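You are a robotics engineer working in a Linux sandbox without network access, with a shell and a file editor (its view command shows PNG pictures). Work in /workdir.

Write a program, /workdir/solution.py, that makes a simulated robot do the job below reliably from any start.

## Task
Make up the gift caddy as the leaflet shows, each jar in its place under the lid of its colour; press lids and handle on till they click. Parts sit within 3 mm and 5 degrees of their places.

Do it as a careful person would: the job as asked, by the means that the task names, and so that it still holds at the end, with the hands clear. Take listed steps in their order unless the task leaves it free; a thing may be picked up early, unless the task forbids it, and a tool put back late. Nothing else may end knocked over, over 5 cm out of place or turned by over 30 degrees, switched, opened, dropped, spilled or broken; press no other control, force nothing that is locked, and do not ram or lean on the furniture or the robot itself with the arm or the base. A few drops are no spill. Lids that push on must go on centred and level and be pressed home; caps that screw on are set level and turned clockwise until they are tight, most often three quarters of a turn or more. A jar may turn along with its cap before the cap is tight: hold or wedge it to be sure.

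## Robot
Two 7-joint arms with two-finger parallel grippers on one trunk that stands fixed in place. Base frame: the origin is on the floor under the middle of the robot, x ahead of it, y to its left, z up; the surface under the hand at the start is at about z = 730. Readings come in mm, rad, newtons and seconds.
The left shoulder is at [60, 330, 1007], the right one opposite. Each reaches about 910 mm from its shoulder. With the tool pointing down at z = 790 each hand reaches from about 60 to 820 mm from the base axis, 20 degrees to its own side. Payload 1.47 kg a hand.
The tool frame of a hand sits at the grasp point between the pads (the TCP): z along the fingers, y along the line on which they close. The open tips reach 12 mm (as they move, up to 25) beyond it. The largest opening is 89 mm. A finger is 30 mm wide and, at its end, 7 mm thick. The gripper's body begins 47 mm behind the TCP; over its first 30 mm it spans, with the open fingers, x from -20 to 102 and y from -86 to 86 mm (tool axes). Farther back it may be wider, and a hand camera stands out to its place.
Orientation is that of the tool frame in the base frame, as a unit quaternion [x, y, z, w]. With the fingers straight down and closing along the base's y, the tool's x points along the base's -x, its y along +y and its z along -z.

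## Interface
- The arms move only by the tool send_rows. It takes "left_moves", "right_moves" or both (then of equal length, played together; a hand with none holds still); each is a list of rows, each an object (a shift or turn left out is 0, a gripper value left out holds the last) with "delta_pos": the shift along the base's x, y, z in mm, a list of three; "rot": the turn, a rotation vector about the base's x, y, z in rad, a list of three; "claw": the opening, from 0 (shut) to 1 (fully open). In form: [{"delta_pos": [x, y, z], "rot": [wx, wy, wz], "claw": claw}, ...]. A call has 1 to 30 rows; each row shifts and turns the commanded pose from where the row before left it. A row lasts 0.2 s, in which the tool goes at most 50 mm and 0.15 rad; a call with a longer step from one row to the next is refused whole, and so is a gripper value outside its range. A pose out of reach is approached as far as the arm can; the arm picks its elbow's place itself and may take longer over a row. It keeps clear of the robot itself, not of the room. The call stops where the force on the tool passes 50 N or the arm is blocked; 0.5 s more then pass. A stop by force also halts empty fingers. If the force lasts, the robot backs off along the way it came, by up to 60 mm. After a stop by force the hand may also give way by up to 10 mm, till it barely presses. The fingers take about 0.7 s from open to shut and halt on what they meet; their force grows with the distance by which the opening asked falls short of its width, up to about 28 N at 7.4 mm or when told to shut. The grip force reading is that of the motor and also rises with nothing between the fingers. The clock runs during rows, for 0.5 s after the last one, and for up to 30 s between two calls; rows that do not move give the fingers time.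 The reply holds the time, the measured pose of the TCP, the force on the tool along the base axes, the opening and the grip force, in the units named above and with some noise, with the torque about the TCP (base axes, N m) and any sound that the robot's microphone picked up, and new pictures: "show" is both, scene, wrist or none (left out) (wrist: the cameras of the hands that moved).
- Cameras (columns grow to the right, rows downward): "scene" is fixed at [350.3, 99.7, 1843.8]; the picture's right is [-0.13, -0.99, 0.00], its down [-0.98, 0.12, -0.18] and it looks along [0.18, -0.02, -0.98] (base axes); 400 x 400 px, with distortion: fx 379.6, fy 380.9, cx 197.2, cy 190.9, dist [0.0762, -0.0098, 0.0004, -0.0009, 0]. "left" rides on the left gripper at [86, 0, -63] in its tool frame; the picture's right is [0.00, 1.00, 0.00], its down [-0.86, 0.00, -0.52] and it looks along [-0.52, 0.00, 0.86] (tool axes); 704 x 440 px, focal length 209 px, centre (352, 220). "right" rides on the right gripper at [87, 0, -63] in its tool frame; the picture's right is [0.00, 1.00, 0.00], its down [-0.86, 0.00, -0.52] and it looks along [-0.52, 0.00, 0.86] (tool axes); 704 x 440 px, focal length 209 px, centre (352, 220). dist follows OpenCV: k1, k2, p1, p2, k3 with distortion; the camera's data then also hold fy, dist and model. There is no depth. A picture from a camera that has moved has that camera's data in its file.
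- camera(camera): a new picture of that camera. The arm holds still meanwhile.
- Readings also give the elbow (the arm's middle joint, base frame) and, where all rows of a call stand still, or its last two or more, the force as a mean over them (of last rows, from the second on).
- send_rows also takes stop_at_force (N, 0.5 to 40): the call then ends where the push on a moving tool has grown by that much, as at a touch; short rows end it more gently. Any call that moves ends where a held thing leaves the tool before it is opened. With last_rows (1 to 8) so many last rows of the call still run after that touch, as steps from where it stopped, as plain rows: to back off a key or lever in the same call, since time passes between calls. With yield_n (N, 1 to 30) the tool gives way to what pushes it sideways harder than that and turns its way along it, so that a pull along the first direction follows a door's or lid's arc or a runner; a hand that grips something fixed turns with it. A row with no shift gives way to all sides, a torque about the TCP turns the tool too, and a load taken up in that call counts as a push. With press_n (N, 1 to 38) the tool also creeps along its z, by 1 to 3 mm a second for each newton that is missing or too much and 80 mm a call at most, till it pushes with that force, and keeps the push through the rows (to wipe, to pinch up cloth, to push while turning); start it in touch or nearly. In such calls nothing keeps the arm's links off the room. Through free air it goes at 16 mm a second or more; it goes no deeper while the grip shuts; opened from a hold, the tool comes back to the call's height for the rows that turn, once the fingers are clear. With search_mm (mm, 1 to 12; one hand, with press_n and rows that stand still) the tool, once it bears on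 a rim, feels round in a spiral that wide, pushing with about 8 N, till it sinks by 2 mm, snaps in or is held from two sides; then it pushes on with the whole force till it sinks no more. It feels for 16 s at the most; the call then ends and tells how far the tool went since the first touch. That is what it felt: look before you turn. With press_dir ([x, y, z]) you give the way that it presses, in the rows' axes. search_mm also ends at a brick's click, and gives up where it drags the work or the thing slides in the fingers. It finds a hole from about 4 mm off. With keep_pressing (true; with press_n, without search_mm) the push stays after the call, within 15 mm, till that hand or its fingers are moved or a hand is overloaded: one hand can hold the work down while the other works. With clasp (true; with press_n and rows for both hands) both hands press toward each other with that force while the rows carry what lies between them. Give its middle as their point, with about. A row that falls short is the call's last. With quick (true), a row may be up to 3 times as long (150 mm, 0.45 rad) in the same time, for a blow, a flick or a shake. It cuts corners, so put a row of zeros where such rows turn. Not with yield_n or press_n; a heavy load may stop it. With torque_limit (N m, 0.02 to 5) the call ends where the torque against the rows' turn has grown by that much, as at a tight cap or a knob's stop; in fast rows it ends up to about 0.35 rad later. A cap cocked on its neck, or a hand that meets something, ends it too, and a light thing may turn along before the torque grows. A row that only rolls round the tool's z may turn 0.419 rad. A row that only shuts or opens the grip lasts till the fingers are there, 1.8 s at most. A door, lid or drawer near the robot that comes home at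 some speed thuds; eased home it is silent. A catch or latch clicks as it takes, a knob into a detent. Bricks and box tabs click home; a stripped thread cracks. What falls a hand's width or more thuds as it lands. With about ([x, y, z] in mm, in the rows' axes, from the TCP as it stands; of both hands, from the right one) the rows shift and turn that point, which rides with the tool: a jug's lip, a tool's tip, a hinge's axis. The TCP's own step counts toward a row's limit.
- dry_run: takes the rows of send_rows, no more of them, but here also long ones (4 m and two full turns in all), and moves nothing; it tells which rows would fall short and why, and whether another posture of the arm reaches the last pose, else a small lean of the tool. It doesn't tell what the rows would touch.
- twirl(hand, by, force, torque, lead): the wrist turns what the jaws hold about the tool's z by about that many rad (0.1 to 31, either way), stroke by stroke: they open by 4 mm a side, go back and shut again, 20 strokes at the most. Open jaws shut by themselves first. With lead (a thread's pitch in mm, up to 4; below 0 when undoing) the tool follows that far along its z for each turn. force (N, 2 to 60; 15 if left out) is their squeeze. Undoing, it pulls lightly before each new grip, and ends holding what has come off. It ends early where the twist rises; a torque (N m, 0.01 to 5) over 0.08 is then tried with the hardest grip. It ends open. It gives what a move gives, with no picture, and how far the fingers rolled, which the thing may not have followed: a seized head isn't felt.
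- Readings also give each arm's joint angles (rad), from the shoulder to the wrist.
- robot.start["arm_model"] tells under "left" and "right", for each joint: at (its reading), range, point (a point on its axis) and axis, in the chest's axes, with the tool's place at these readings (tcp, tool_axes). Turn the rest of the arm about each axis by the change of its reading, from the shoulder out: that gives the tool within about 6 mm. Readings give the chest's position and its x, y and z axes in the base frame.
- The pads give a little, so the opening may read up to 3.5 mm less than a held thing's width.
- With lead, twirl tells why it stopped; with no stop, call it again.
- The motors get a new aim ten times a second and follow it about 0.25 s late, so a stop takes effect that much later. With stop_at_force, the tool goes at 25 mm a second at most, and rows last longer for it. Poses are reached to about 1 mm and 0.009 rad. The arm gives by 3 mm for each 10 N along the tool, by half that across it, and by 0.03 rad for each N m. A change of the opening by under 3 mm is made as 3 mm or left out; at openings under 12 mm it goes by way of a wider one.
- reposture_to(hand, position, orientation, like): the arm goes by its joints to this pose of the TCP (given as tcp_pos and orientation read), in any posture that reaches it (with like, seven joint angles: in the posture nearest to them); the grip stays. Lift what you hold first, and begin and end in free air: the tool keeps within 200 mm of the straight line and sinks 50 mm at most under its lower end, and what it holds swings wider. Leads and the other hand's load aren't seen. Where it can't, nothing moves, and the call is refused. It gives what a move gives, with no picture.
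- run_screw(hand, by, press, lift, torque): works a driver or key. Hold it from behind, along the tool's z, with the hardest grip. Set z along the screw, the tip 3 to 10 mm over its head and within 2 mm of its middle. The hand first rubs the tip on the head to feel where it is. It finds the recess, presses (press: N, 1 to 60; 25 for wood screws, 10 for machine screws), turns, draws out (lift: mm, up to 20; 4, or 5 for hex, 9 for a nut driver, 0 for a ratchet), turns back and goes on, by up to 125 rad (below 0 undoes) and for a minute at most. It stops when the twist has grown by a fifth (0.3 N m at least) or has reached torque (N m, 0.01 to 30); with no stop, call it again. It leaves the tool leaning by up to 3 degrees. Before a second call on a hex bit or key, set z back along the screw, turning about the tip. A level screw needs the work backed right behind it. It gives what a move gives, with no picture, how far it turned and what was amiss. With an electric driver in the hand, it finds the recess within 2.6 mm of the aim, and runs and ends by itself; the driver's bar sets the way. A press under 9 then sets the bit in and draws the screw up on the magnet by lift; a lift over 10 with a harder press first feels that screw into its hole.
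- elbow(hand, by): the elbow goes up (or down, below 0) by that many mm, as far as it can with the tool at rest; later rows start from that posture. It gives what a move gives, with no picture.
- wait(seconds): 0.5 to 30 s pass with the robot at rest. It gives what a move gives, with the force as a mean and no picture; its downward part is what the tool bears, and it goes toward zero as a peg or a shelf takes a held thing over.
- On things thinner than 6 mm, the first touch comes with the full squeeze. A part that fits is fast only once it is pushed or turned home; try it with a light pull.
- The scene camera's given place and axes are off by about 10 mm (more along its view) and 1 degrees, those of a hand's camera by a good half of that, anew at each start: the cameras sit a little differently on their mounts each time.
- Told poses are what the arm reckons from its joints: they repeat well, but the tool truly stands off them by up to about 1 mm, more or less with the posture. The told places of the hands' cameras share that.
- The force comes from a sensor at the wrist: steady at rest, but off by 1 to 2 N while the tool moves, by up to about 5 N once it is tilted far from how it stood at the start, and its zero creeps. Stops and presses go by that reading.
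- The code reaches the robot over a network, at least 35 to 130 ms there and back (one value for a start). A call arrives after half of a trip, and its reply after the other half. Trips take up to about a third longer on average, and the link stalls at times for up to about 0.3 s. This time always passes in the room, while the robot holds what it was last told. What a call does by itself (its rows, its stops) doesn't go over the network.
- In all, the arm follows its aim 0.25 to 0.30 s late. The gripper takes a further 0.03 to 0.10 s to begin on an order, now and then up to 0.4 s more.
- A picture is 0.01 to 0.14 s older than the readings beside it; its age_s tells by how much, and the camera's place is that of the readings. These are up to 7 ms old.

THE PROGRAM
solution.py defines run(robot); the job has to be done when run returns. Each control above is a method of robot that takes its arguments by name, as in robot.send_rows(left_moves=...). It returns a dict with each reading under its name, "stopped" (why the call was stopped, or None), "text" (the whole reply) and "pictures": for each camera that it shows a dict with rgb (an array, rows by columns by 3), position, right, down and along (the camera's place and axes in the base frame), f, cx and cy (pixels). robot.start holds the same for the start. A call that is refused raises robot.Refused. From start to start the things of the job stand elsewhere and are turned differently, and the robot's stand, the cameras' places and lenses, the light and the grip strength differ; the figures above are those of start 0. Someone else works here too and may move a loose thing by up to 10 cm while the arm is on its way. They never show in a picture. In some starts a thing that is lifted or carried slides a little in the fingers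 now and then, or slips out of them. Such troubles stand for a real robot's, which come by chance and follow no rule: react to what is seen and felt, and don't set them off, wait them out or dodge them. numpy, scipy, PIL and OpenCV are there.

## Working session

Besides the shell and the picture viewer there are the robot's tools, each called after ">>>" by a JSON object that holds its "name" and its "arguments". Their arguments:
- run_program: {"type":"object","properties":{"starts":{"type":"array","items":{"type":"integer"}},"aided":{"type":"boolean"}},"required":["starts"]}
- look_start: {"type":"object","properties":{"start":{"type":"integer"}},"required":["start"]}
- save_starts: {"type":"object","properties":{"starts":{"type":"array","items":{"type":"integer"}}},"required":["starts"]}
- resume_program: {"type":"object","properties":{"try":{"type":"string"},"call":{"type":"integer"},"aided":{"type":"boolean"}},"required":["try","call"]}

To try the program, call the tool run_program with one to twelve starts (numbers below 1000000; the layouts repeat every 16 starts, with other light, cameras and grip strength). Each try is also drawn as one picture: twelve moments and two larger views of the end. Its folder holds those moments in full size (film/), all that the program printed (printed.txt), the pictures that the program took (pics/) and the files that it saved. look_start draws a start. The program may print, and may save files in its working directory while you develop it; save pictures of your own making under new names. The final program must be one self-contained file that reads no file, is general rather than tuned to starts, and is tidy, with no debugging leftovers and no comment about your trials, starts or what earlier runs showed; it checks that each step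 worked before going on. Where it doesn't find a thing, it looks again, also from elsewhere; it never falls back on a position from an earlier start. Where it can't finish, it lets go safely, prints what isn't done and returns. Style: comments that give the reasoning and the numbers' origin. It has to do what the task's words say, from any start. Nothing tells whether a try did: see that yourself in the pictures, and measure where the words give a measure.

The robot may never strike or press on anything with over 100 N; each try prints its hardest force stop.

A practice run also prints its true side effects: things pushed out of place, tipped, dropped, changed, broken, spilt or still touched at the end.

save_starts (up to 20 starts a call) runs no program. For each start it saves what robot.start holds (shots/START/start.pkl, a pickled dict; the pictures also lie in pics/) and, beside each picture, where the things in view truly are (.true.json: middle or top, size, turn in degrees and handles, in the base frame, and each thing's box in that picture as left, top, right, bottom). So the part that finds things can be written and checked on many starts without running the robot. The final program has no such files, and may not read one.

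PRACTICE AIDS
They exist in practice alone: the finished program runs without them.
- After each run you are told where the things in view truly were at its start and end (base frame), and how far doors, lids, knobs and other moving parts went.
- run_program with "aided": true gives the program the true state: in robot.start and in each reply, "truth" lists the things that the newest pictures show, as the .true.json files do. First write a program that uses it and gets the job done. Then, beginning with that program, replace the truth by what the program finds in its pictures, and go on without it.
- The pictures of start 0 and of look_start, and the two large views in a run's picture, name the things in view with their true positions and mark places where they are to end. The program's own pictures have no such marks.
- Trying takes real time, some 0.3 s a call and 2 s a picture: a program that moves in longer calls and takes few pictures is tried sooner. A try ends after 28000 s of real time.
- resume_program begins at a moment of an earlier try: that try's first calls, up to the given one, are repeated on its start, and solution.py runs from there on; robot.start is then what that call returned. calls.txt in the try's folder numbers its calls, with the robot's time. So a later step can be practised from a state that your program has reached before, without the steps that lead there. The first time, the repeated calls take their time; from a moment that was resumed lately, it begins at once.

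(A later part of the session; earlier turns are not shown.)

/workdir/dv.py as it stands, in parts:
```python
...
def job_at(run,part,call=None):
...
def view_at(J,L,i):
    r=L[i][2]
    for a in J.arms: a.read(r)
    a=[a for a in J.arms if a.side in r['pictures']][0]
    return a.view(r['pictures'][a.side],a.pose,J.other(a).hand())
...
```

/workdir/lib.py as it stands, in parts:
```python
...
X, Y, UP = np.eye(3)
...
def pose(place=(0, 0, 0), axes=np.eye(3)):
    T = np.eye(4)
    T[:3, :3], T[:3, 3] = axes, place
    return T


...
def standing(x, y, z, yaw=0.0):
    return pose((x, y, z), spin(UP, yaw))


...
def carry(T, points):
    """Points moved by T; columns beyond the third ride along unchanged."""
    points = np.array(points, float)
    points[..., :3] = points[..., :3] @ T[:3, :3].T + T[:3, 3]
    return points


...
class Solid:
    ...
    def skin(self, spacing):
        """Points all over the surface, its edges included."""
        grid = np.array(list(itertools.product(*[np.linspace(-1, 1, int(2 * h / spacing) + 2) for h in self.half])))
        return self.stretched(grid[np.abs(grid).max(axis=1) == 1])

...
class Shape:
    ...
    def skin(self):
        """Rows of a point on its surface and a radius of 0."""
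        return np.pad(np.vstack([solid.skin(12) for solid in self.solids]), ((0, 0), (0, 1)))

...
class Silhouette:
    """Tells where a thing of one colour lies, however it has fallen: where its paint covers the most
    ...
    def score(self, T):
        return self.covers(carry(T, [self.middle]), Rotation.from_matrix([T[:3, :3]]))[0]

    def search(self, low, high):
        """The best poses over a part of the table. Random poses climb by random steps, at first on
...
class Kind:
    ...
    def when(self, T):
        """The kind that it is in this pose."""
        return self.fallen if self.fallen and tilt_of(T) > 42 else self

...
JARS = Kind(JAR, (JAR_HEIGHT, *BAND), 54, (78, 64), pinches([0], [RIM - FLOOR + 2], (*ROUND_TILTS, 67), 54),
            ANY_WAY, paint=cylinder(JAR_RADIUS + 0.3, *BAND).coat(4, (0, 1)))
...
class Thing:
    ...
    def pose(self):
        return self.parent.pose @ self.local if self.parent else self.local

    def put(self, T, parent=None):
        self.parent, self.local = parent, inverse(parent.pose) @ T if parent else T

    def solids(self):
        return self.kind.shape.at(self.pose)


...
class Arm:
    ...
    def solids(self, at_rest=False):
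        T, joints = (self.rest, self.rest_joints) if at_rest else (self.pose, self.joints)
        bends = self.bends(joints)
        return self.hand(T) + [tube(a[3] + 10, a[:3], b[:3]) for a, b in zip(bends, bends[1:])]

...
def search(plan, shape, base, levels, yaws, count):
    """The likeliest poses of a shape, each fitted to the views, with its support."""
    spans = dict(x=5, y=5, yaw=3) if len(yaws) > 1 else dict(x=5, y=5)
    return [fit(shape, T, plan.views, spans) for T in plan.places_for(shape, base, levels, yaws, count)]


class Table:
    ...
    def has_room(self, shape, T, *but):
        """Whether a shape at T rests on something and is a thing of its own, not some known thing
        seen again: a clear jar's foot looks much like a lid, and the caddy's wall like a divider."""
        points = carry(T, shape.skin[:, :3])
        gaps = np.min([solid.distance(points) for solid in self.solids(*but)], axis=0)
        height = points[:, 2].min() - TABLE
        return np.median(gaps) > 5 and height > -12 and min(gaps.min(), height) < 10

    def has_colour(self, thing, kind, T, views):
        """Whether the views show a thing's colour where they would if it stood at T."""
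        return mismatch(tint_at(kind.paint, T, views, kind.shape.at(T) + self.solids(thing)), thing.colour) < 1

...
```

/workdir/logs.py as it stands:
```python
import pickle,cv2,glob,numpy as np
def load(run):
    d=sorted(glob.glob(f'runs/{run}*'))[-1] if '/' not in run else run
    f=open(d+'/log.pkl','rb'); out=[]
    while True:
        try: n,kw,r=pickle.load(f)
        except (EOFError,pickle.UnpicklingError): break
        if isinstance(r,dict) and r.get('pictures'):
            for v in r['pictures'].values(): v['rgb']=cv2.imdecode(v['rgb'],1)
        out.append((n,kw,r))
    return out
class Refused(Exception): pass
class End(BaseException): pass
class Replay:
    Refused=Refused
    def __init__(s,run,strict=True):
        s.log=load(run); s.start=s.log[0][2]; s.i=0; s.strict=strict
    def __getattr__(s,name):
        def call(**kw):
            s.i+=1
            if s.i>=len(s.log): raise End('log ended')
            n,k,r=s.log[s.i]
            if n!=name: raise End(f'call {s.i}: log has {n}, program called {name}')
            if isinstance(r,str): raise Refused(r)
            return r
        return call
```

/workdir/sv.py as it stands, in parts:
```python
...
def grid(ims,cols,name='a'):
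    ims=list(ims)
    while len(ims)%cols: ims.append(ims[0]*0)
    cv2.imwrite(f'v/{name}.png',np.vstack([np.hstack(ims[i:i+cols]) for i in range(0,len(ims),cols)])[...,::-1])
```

```bash
cd /workdir && cat src/80_planning.py src/40_hand.py src/60_search.py; cat ed.py
```

```text
# ---------------------------------------------------------------- planning

RISE = 45.0     # things are reached and left by at least this much of straight way up
SLIDE = 20.0    # about as far as a thing can slide down between the pads and still be held
# Where one hand can hold a thing for the other to take: between the shoulders, above all else.
MEETINGS = [standing(x, y, TABLE + 170) @ turn for x, y in ((480, 0), (480, 90), (540, 40)) for turn in ANY_WAY[::2]]
SHOVE = 75.0    # a wedged divider is pushed this far
HOVER = SLIDE + 8       # how far above its surroundings a load waits for the last look


def strain(arm, T, opening, obstacles, spare):
    """How awkward it is for the hand to come straight down to T; infinite if it can't, with some
    mm and degrees to spare."""
    twist = abs(wrapped(yaw_of(T) - arm.bearing(T[:3, 3])))
    lean = 180 - tilt_of(T)
    # The last joint turns by 172 degrees either way; a leaning hand's camera meets the arm sooner.
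    if twist + spare > (168 if lean < 10 else 133) or not (arm.reaches(T, spare) and arm.reaches(backed(T, RISE), spare)):
        return np.inf
    gap = 12.0
    for height in (0, 15, RISE):
        gap = clearance(carry(backed(T, height), hand_skin(opening)), obstacles, gap)
        if gap < 0.1 + spare / 3:
            return np.inf
    return 14 / gap + twist / 45 + lean / 12 + max(0, arm.linkage.stretch(raised(T, RISE)) - 590) / 10


def easiest(arm, poses, grasp, opening, obstacles, count, spare=3):
    """The easiest few of a thing's poses at which the hand can hold it by this grasp, with their strain."""
    rated = sorted(((strain(arm, T @ grasp, opening, obstacles, spare), T) for T in poses), key=lambda pair: pair[0])
    fitting = ((cost, T) for cost, T in rated if cost < np.inf
               and any(clearance(arm.links(q), obstacles) > spare for q in arm.linkage.postures(T @ grasp)))
    return list(itertools.islice(fitting, count))


def can_close(T, kind, obstacles):
    """Whether nothing else stands between the fingers when they come to grip a thing."""
    return all(clearance(carry(T, hand_skin(opening)), obstacles, 1) > 0 for opening in range(kind.width, kind.gaps[0], 6))


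def drawn_in(arm, T, by=0):
    """T, drawn toward the table's front middle by some mm, or as far as the arm's reach demands."""
    inward = unit(np.r_[300 - T[0, 3], -T[1, 3], 0])
    return shifted(T, inward * max(by, 1.3 * (arm.linkage.stretch(T) + 2 - arm.FARTHEST)))


def straight(arm, joints, *poses):
    """The joints every 25 mm on a straight way from pose to pose; None if the arm can't follow."""
    way = [joints]
    for A, B in zip(poses, poses[1:]):
        for share in np.linspace(0, 1, steps_between(A, B, 25) + 1)[1:]:
            way.append(arm.linkage.follow(way[-1], between(A, B, share)))
            if way[-1] is None:
                return None
    return way


@dataclasses.dataclass
class Way:
    up: list                # the poses up to where the hand crosses over
    down: list              # the poses from where it has crossed
    joints: np.ndarray      # the arm's joints when it has crossed
    swings: bool            # whether it crosses by the joints rather than in a straight line


def route(arm, joints, start, goal, skin, obstacles, swings, then=(), like=None):
    """The lowest clear way from start to goal that goes up, across and down, and from which the arm
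    can go straight on to some further poses; None if there is none. A swing by the joints gets more
    room, since its way is less exactly known, and must keep a load upright; it ends in a posture
    like the given joints, else in one of the usual ones."""
    margin = 22 if swings else 9

    def tools(way):
        return [arm.linkage.forward(q)[0] for q in way]

    def gap(way):
        return min(clearance(carry(T, skin), obstacles) for T in tools(way))

    def room(way):
        return min(clearance(arm.links(q), obstacles) for q in way)

    def crossings(q, A, B):
        if not swings:
            yield straight(arm, q, A, B)
            return
        for end in arm.linkage.postures(B) if like is None else (straight(arm, like, goal, B) or [])[-1:]:
            way = list(np.linspace(q, end, int(np.abs(end - q).max() / 0.04) + 2))
            if not arm.load or all(T[2, :3] @ start[2, :3] > 0.93 for T in tools(way)):
                yield way

    for inset, rise in itertools.product((0, 60, 130), (0, 15, 30, 50, 75, 100, 130, 165, 200, 240)):
        level = min(start[2, 3], goal[2, 3]) + rise
        up, down = ([raised(T, min(RISE, height)), drawn_in(arm, raised(T, height), inset)]
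                    for T in (start, goal) for height in [max(0, level - T[2, 3])])
        if min(clearance(carry(T, skin), obstacles) for T in (up[1], down[1])) < margin:
            continue
        lifting = straight(arm, joints, start, up[0])
        rising = lifting and straight(arm, lifting[-1], *up)
        for crossing in crossings(rising[-1], up[1], down[1]) if rising else ():
            sinking = crossing and gap(crossing) > margin - 2 and straight(arm, crossing[-1], down[1], down[0])
            ending = sinking and straight(arm, sinking[-1], down[0], goal, *then)
            if (ending and gap(rising[1:] + sinking) > 0
                    and room(lifting + rising + crossing + sinking + ending) > min(0, room([joints]) - 2)):
                return Way(up, [down[1], down[0], goal], crossing[-1], swings)
    return None


@dataclasses.dataclass
class Choice:
    """How to take a thing."""
    arm: Arm
    grasp: np.ndarray       # the tool's pose in the thing's frame ...
    turn: np.ndarray        # ... after this turn of the thing, which leaves it the same
    joints: np.ndarray      # the posture in which the arm comes above it
    goal: np.ndarray        # the pose that it can then be brought to


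def outlook(target, bearing, slope, distance):
    """The tool's pose from which its camera sees the target along a bearing, at `slope` degrees
    from straight down. The target then shows in the upper half of the picture, clear of the fingers."""
    ray, axes = tool_axes(bearing, slope)[:, 2], tool_axes(bearing, slope + 8)
    return pose(target - distance * ray - axes @ CAMERA_AT, axes)


def outlooks(arm, target, aside):
    """Poses for a look at a target, the best first: steeply from the front, or flatly from some
    degrees aside, which shows heights."""
    return [outlook(target, arm.bearing(target) + aside * share, slope, distance)
            for share in (1, 0.5) for slope in ((35, 25, 15) if aside else (15, 28, 40)) for distance in (290, 350)]


# ---------------------------------------------------------------- the hand (tool frame)

WIDE_OPEN = 88.8
PAD_WIDTH = 30.0


def tip_length(opening):
    """How far the tips reach beyond the TCP: they swing on 55 mm links, from 12 mm to 25 mm."""
    return np.sqrt(55 ** 2 - (opening / 2 - 8.9) ** 2) - 29.8


def fingers(opening):
    """Each finger as boxes: its 7 mm end, its shank, and the links that flare out behind it."""
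    tip, inner = tip_length(opening), opening / 2
    steps = ((0, 12, 7), (12, 42, 14), (42, 60, 30), (60, 85, 45))   # from, to behind the tip; thickness
    return [box((-15, 15), (side * inner, side * (inner + thick)), (tip - back, tip - front))
            for side in (1, -1) for front, back, thick in steps]


HAND_BODY = [
    box((-26, 32), (-55, 55), (-90, -44)),       # housing, front part
    box((-38, 40), (-48, 48), (-190, -90)),      # housing, back part and flange
    box((-58, -33), (-19, 19), (-121, -81)),     # cable box
]
HAND_CAMERA = box((40, 114), (-46, 46), (-102, -60))
CAMERA_AT = np.array([86.0, 0, -64])


@functools.cache
def hand_skin(opening):
    """Rows of a point on the hand and the radius that it stands for: the finger ends are known
    closely, the rest only to some 4 mm."""
    parts = fingers(opening)
    fine, coarse = parts[:2] + parts[4:6], parts[2:4] + parts[6:] + HAND_BODY + [HAND_CAMERA]
    return np.vstack([np.c_[points, np.full(len(points), radius)]
                      for solids, spacing, radius in ((fine, 8, 0), (coarse, 16, 4))
                      for points in (solid.skin(spacing) for solid in solids)])


def pinch(x, level, yaw, tilt, width):
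    """The tool's pose, in a thing's frame, for taking it from above at x. The fingers' lowest
    corner is at the given level, and the more they lean, the nearer that corner they touch."""
    axes, slant = tool_axes(yaw, tilt), np.sin(np.radians(tilt))
    aside = np.clip(18 * slant, -7, 7)
    return pose((x, 0, level + PAD_WIDTH / 2 * abs(slant) - aside * slant) - axes @ (-aside, 0, tip_length(width)), axes)

# The outline of the open fingers' ends as the hand's own camera sees it. Their edges are rounded,
# so it lies a little inside the boxes above.
FINGER_OUTLINE = Shape([], [edge for s in (1, -1) for edge in (
    line((-11, s * 45.8, 12.2), (11, s * 45.8, 12.2), spacing=1),
    line((-15, s * 44.85, 7), (-15, s * 44.85, -20), spacing=1),
    line((15, s * 47.5, 10.2), (15, s * 50, 10.2), spacing=0.3),
    line((15, s * 52.1, 8), (15, s * 52.1, 2), spacing=0.5))])


# ---------------------------------------------------------------- searching the table

class Plan:
    """A part of the table as if seen from straight above. Each view is laid onto a level plane;
    only the edges that truly lie at that plane's height fall on each other in all of them."""

    CELL = 2.0

    def __init__(self, views, low, high):
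        self.views, self.corner = views, np.array(low, float)
        self.size = tuple(int(n) for n in (np.array(high) - low) / self.CELL)
        self.places = np.dstack(np.meshgrid(*[np.arange(n) for n in self.size])) * self.CELL + self.corner
        self.edges = functools.cache(self.edges)

    def laid(self, view, z):
        """The view's colours on the plane, and how sharply it sees each cell (0: not at all)."""
        lens = np.array([[view.focal, 0, view.centre[0]], [0, view.focal, view.centre[1]], [0, 0, 1]])
        cells = np.array([[self.CELL, 0, self.corner[0]], [0, self.CELL, self.corner[1]], [0, 0, z], [0, 0, 1]])
        warp = lens @ inverse(view.camera)[:3] @ cells
        colours, clear = (cv2.warpPerspective(image, warp, self.size, flags=cv2.INTER_LINEAR | cv2.WARP_INVERSE_MAP)
                          for image in (view.smooth, view.clear))
        height, aside = view.eye[2] - z, self.places - view.eye[:2]
        ahead = aside @ view.camera[:2, 2] > height * view.camera[2, 2]
        # The solid angle under which the camera sees a cell, scaled to 1 for 300 mm straight below.
        angle = 300 ** 2 * max(height, 0) / ((aside ** 2).sum(axis=2) + height ** 2) ** 1.5
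        return colours, (clear * ahead * angle).astype(np.float32)

    def edges(self, z):
        """For each cell a complex number: its size tells how clear an edge lies there at this
        height, its angle is twice the edge's direction, so that dark and light sides count alike."""
        total, weights = 0, 0.05
        for view in self.views:
            colours, weight = self.laid(view, z)
            dx, dy = (cv2.Sobel(colours, -1, *order, scale=1 / 8) for order in ((1, 0), (0, 1)))
            doubled = ((dy - 1j * dx) ** 2).sum(axis=2)
            strength = np.sqrt(np.abs(doubled)) / (np.linalg.norm(colours, axis=2) + 60)
            total = total + weight * doubled / (np.abs(doubled) + 1e-6) * strength / (strength + FAINT_EDGE)
            weights = weights + weight
        return total / weights

    def places_for(self, shape, base, levels, yaws, count):
        """The likeliest poses of a shape that stands at height base, judged by its level edges at
        the given heights above that; each height counts alike."""
        rows = [shape.edges[(np.abs(shape.edges[:, 2] - level) < 1) & (np.abs(shape.edges[:, 5]) < 0.7)] for level in levels]
        padded = [fft.next_fast_len(n + 80) for n in self.size[::-1]]
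        fields = [fft.fft2(self.edges(base + level), padded) for level in levels]
        scores = []
        for yaw in yaws:
            spectrum = 0
            for field, edges in zip(fields, rows):
                ways = (edges[:, 3] + 1j * edges[:, 4]) * np.exp(1j * np.radians(yaw))
                points = (edges[:, 0] + 1j * edges[:, 1]) * np.exp(1j * np.radians(yaw)) + 1j * ways * edges[:, 6]
                stencil = np.zeros(padded, np.complex64)
                cells = [np.rint(part / self.CELL).astype(int) for part in (points.imag, points.real)]
                np.add.at(stencil, tuple(cells), ways ** 2 / len(edges) / len(levels))
                spectrum = spectrum + field * np.conj(fft.fft2(stencil))
            scores.append(fft.ifft2(spectrum).real[:self.size[1], :self.size[0]].astype(np.float32))
        best, turn = np.max(scores, axis=0), np.argmax(scores, axis=0)
        peaks = np.argwhere((best == cv2.dilate(best, np.ones((13, 13)))) & (best > 0.03))
        peaks = sorted(map(tuple, peaks), key=lambda cell: -best[cell])[:count]
        return [standing(*self.places[cell], base, yaws[turn[cell]]) for cell in peaks]
def sub(f,a,b,n=1):
    import glob
    f=glob.glob(f'src/{f}*')[0]; s=open(f).read()
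    assert s.count(a)>=1,('missing',f,a[:60]); assert n!=1 or s.count(a)==1,('many',f,a[:60])
    open(f,'w').write(s.replace(a,b))
```

```bash
cd /workdir && sed -n '/DROPPED red/,$p' runs/023_start34/dbg.txt | cut -c1-170 | grep -v "candidate.* 0\.[0-3]" | head -90; cat cases.py t_loc.py
```

```text
131   285    DROPPED red jar 8 0.0
131   285 TROUBLE the red jar slipped out of the fingers
131   285 find again red jar
138   298   scores [ 100.  100.  100.  100.  100.  100.]
138   298   merits []
152   329   scores [ 100.  100.  100.  100.  100.  100.]
152   329   merits [np.float64(0.54), np.float64(0.55), np.float64(0.55), np.float64(0.55), np.float64(0.56), np.float64(0.56), np.float64(0.56), np.float64(0.56), np.flo
152   329 found red jar 90 [ 607.  252.  757.]  ERR [-0.9  0.7  0.2]
152   329 yellow jar: left cost 11.8 tilt 0 x 0 yaw 30 -> -15 [ 0.1  0.6 -0.   1.5  0.   1.   0.6]
152   329 aside yellow jar
155   356   fit yellow jar: 0.63 [ 1.2  4.1  0. ] [ 0.  0.  0.]  ERR [ 0.   0.1  0. ]
157   360   gripped 53.6 [-0.6  0.   0.4] [-0.4  0.2  2.2]
160   366    DROPPED yellow jar 6 0.0
160   366 TROUBLE the yellow jar slipped out of the fingers
160   366 find again yellow jar
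167   379   scores [ 100.  100.  100.  100.  100.  100.]
167   379   merits []
167   379   candidate blue jar [ 547.8  209.8  730. ] [ 0.  0.  1.] 0.66  ERR [-0.2 -0.2  0. ]
167   379   merits [0.66]
167   379   scores [ 100.  100.  100.  100.   99.   99.]
167   379   candidate yellow jar [ 650.   350.7  755.6] [-1.  -0.2 -0. ] 0.86  ERR [ 1.4  1.3 -1.4]
167   379   candidate yellow jar [ 649.9  350.8  755.6] [-1.  -0.2 -0. ] 0.84  ERR [ 1.4  1.4 -1.5]
167   379   candidate yellow jar [ 650.1  350.5  755.8] [-1.  -0.1 -0. ] 0.84  ERR [ 1.4  1.3 -1.3]
167   379   candidate yellow jar [ 650.   350.6  755.6] [-1.  -0.2 -0. ] 0.86  ERR [ 1.4  1.3 -1.4]
167   379   candidate yellow jar [ 650.1  350.5  755.8] [-1.  -0.1 -0. ] 0.83  ERR [ 1.5  1.3 -1.3]
167   379   candidate yellow jar [ 650.   350.7  755.6] [-1.  -0.2 -0. ] 0.85  ERR [ 1.4  1.4 -1.4]
167   379   merits [np.float64(0.69), np.float64(0.71), np.float64(0.73), np.float64(0.73), np.float64(0.73), np.float64(0.74), np.float64(0.74), np.float64(0.75), np.flo
167   379 found yellow jar 90 [ 650.  351.  756.]  ERR [ 1.4  1.3 -1.4]
167   379 red jar: left cost 10.9 tilt 1 x -7 yaw -19 -> -180 [ 0.1  0.5  0.   1.8  0.   0.8 -0.2]
167   379 red jar: left cost 9.6 tilt 1 x -7 yaw -19 -> -135 [ 0.1  0.5  0.   1.8  0.   0.8 -0.2]
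167   379 red jar: left cost 25.1 tilt 10 x -9 yaw -19 -> -90 [ 0.2  0.7 -0.   1.5 -0.   1.1 -0.2]
167   379 red jar: left cost 17.3 tilt 15 x -10 yaw -19 -> -45 [ 0.1  0.4  0.   2.1  0.1  0.4 -0.3]
167   379 red jar: left cost 6.6 tilt 1 x -7 yaw -19 -> 0 [ 0.1  0.5  0.   1.8  0.   0.8 -0.2]
167   379 red jar: left cost 8.0 tilt 1 x -7 yaw -19 -> 45 [ 0.1  0.5  0.   1.8  0.   0.8 -0.2]
167   379 red jar: left cost 31.9 tilt 10 x -9 yaw -19 -> 135 [ 0.2  0.7 -0.   1.5 -0.   1.1 -0.2]
167   379 red jar: left cost 10.6 tilt 1 x -7 yaw -19 -> -180 [ 0.1  0.5  0.   1.8  0.   0.8 -0.2]
167   379 red jar: left cost 17.9 tilt 20 x -11 yaw -19 -> -135 [ 0.2  0.8 -0.   1.2 -0.   1.4 -0.1]
167   379 red jar: left cost 19.5 tilt 32 x -12 yaw -135 -> -60 [ 1.   0.3 -0.1  2.2 -0.7  0.9 -0.9]
167   379 aside red jar
170   409   fit red jar: 0.09 [ 1.3  0.6  0. ] [ 0.  -0.   0.1]  ERR [ -98.5 -194.6    0.2]
170   409 TROUBLE the red jar has been moved
170   409 find again red jar
177   423   scores [ 100.  100.  100.  100.  100.  100.]
177   423   merits []
191   453   scores [ 100.  100.  100.  100.  100.  100.]
191   453   merits []
206   493   scores [ 100.  100.  100.  100.  100.  100.]
206   493   merits []
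208   516 cpu 132
from dv import *
# run, part, calls, true centre
CASES=[('020_start28',1,(63,65,67),(596,87,748)),('020_start30',1,(66,68,70),(533,79,748)),('020_start17',4,(121,123),(691,377,757)),
       ('019_start25',3,(115,117,119),(396,129,757)),('018_start28',2,(83,85),(479,79,734)),
       ('021_start28',0,49,(594,79,766)),('021_start30',0,50,(690,96,780)),('021_start30',0,62,(690,96,780)),('021_start30',1,99,(627,67,749)),
       ('021_start19',0,50,(622,82,744)),('021_start21',0,50,(668,76,779)),('021_start21',1,86,(582,70,748)),('021_start21',2,140,(482,69,740)),
       ('022_start28',16,(399,401,405),(665,-180,735)),('022_start25',4,128,(762,537,765))]
def case(k):
    run,part,calls,c=CASES[k]; J,L=job_at(run,part)
    if isinstance(calls,int): calls=[i for i in range(calls-5,calls+1) if isinstance(L[i][2],dict) and L[i][2].get('pictures')][-3:]
    V=[view_at(J,L,i) for i in calls]; th=J.parts[part]; th.origin=th.pose
    key='long' if part==0 else 'short' if part<3 else th.colour+(' cracker' if part<9 else ' jar lid') if part<15 else th.name
    tr=[t for t in L[calls[-1]][2]['truth'] if key in t['name']]
    if tr: c=min(tr,key=lambda t:np.linalg.norm(np.subtract(t['centre'],c)))['centre']
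    return J,V,th,np.array(c,float)
from cases import *
import time,sys
LOG=[]
lib.dbg=lambda *a,**k: LOG.append(' '.join(map(str,a)))
ims=[]
for k in map(int,sys.argv[1:]):
    J,V,th,c=case(k); last=th.pose[:3,3]; part=J.parts.index(th)
    plan=Plan(V,last[:2]-250,last[:2]+250); LOG.clear(); t=time.time()
    if k==3: J.locate(J.lids[3],plan,th); LOG.clear()
    ok=J.locate(th,plan); mid=carry(th.pose,(20 if part<3 else 35 if part<9 else 7 if part<15 else 72)*UP)
    print(k,ok,f'{time.time()-t:.0f}s',mid-c,round(tilt_of(th.pose)),len(LOG),' '.join([l.split()[-1][1:] if 'cand' in l else l[8:].replace('np.float64','').replace('0.','.').replace('(','').replace(')','').replace(',','') for l in LOG]),flush=True)
    ims+=[draw(v,[(th.kind.shape,th.pose)],size=300) for v in (V*2)[:3]]
    pickle.dump(th.pose,open(f'tmp/loc{k}.pkl','wb'))
grid(ims,3,'a'+sys.argv[1])
```

```bash
cd /workdir && cat > t_tmp.py <<'E'
from dv import *
J,L=job_at('023_start34',3)
for i in range(128,208):
    r=L[i][2]
    if isinstance(r,dict) and r.get('pictures'):
        print(i,round(r['t']),list(r['pictures']),[(t['name'][:3],t['centre']) for t in r['truth'] if 'cracker' in t['name'] and t['name'][:3] in('red','yel')])
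E
python t_tmp.py | head -40; sed -n '/DROPPED red/,$p' runs/023_start34/dbg.txt | grep "candidate.* 0\.[0-3]" | cut -c1-150 | head -20
```

```text
134 290 ['left'] [('red', [641.0, 240.0, 757.0]), ('yel', [682.0, 283.0, 765.0])]
136 293 ['left'] [('red', [641.0, 240.0, 757.0]), ('yel', [682.0, 283.0, 765.0])]
138 298 ['left'] [('red', [641.0, 240.0, 757.0]), ('yel', [682.0, 283.0, 765.0])]
140 307 ['left'] [('red', [641.0, 240.0, 757.0]), ('yel', [682.0, 283.0, 765.0])]
142 311 ['left'] [('red', [641.0, 240.0, 757.0]), ('yel', [682.0, 283.0, 765.0])]
144 314 ['left'] [('red', [641.0, 240.0, 757.0]), ('yel', [682.0, 283.0, 765.0])]
146 318 ['left'] [('red', [641.0, 240.0, 757.0]), ('yel', [682.0, 283.0, 765.0])]
148 322 ['left'] [('red', [641.0, 240.0, 757.0]), ('yel', [682.0, 283.0, 765.0])]
150 325 ['left'] [('red', [641.0, 240.0, 757.0]), ('yel', [682.0, 283.0, 765.0])]
152 329 ['left'] [('red', [641.0, 240.0, 757.0]), ('yel', [682.0, 283.0, 765.0])]
155 356 ['left'] [('red', [641.0, 240.0, 757.0]), ('yel', [682.0, 283.0, 765.0])]
163 371 ['left'] [('red', [740.0, 436.0, 757.0]), ('yel', [614.0, 344.0, 757.0])]
165 373 ['left'] [('red', [740.0, 436.0, 757.0]), ('yel', [614.0, 344.0, 757.0])]
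167 379 ['left'] [('red', [740.0, 436.0, 757.0]), ('yel', [614.0, 344.0, 757.0])]
170 409 ['left'] [('red', [740.0, 436.0, 757.0]), ('yel', [614.0, 344.0, 757.0])]
173 414 ['left'] [('red', [740.0, 436.0, 757.0]), ('yel', [614.0, 344.0, 757.0])]
175 417 ['left'] [('red', [740.0, 436.0, 757.0]), ('yel', [614.0, 344.0, 757.0])]
177 423 ['left'] [('red', [740.0, 436.0, 757.0]), ('yel', [614.0, 344.0, 757.0])]
179 431 ['left'] [('red', [740.0, 436.0, 757.0]), ('yel', [614.0, 344.0, 757.0])]
181 435 ['left'] [('red', [740.0, 436.0, 757.0]), ('yel', [614.0, 344.0, 757.0])]
183 439 ['left'] [('red', [740.0, 436.0, 757.0]), ('yel', [614.0, 344.0, 757.0])]
185 442 ['left'] [('red', [740.0, 436.0, 757.0]), ('yel', [614.0, 344.0, 757.0])]
187 446 ['left'] [('red', [740.0, 436.0, 757.0]), ('yel', [614.0, 344.0, 757.0])]
189 450 ['left'] [('red', [740.0, 436.0, 757.0]), ('yel', [614.0, 344.0, 757.0])]
191 453 ['left'] [('red', [740.0, 436.0, 757.0]), ('yel', [614.0, 344.0, 757.0])]
194 471 ['right'] [('red', [740.0, 436.0, 757.0]), ('yel', [614.0, 344.0, 757.0])]
196 474 ['right'] [('red', [740.0, 436.0, 757.0]), ('yel', [614.0, 344.0, 757.0])]
198 477 ['right'] [('red', [740.0, 436.0, 757.0]), ('yel', [614.0, 344.0, 757.0])]
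200 480 ['right'] [('red', [740.0, 436.0, 757.0]), ('yel', [614.0, 344.0, 757.0])]
202 485 ['right'] [('red', [740.0, 436.0, 757.0]), ('yel', [614.0, 344.0, 757.0])]
204 490 ['right'] [('red', [740.0, 436.0, 757.0]), ('yel', [614.0, 344.0, 757.0])]
206 493 ['right'] [('red', [740.0, 436.0, 757.0]), ('yel', [614.0, 344.0, 757.0])]
138   298   candidate red jar [ 647.8  237.9  730. ] [ 0.  0.  1.] 0.28  ERR [ 6.8 -2.1  8. ]
138   298   candidate red jar [ 763.7  138.2  730. ] [ 0.  0.  1.] 0.28  ERR [ 122.7 -101.8    8. ]
138   298   candidate red jar [ 678.5  227.2  730. ] [ 0.  0.  1.] 0.22  ERR [ 37.5 -12.8   8. ]
152   329   candidate red jar [ 671.2 -206.8  730. ] [ 0.  0.  1.] 0.21  ERR [  30.2 -446.8    8. ]
152   329   candidate red jar [ 635.2  243.9  730. ] [ 0.  0.  1.] 0.29  ERR [-5.8  3.9  8. ]
152   329   candidate red jar [ 614.4 -381.1  730. ] [ 0.  0.  1.] 0.37  ERR [ -26.6 -621.1    8. ]
152   329   candidate red jar [887.4 -69.8 730. ] [ 0.  0.  1.] 0.32  ERR [ 246.4 -309.8    8. ]
152   329   candidate red jar [ 886.6 -100.8  730. ] [ 0.  0.  1.] 0.36  ERR [ 245.6 -340.8    8. ]
152   329   candidate red jar [ 607.9  252.   755.7] [ 0.9 -0.3  0. ] 0.64  ERR [-0.1  0.4  0.2]
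152   329   candidate red jar [ 690.3  222.9  759.3] [-0.9  0.3 -0. ] 0.64  ERR [16.3 -5.5  0.9]
152   329   candidate red jar [ 690.   223.1  758.5] [-0.9  0.3 -0. ] 0.65  ERR [16.  -5.3  0.6]
152   329   candidate red jar [ 607.5  252.2  756.4] [ 0.9 -0.3  0. ] 0.65  ERR [-0.5  0.6  0.2]
152   329   candidate red jar [ 689.8  223.6  757.6] [-0.9  0.3 -0. ] 0.68  ERR [15.7 -5.   0.3]
152   329   candidate red jar [ 607.9  252.   755.9] [ 0.9 -0.3  0. ] 0.64  ERR [-0.2  0.4  0.2]
152   329   candidate red jar [ 607.3  252.1  756.6] [ 0.9 -0.3  0. ] 0.66  ERR [-0.6  0.6  0.2]
152   329   candidate red jar [ 689.9  223.3  758.1] [-0.9  0.3 -0. ] 0.66  ERR [15.9 -5.2  0.5]
152   329   candidate red jar [ 607.5  252.1  756.3] [ 0.9 -0.3  0. ] 0.65  ERR [-0.5  0.6  0.1]
152   329   candidate red jar [ 690.   223.2  758.4] [-0.9  0.3 -0. ] 0.65  ERR [16.  -5.2  0.6]
152   329   candidate red jar [ 690.5  222.7  759.8] [-0.9  0.3 -0. ] 0.64  ERR [16.5 -5.6  1.1]
152   329   candidate red jar [ 607.2  252.1  756.7] [ 0.9 -0.3  0. ] 0.67  ERR [-0.7  0.6  0.2]
```

```bash
cd /workdir && cat > t_tmp.py <<'E'
from dv import *
J,L=job_at('023_start34',3)
th=J.jars[0]; th.origin=th.pose
ims=[]
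for calls,last in (((134,136,138),th.pose[:3,3]),((173,175,177),np.array([607,252,757.]))):
    V=[view_at(J,L,i) for i in calls]
    if calls[0]>150: J.jars[1].put(standing(2000,0,730))
    alike = [carry(part.pose, part.kind.shape.skin[:, :3]) for part in J.parts if part is not th and part.colour == th.colour]
    S=Silhouette(th.kind.paint,th.colour,V,J.solids(th),alike)
    G=S.search(last[:2]-250,last[:2]+250); print([(carry(T,43*UP).round(),round(1e3*S.score(T),2)) for T in G[:3]])
    ims+=[np.where(m[...,:1]>0,(0,255,0),v.rgb).astype(np.uint8)[::1] for v,m in zip(V,S.maps)]
    print([J.has_colour(th,JARS.when(T),T,V) for T in G], [J.has_room(JARS.when(T).shape,T,th) for T in G])
grid(ims,3)
E
python t_tmp.py
```

```text
[(array([566., 389., 773.]), np.float64(30.64)), (array([565., 391., 773.]), np.float64(30.62)), (array([564., 391., 773.]), np.float64(30.61))]
[np.True_, np.True_, np.True_, np.True_, np.True_, np.True_] [np.False_, np.False_, np.False_, np.False_, np.False_, np.False_]
[(array([568., 387., 772.]), np.float64(34.47)), (array([566., 387., 772.]), np.float64(34.44)), (array([567., 387., 773.]), np.float64(34.43))]
[np.False_, np.True_, np.True_, np.True_, np.True_, np.True_] [np.False_, np.False_, np.False_, np.False_, np.False_, np.False_]
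```

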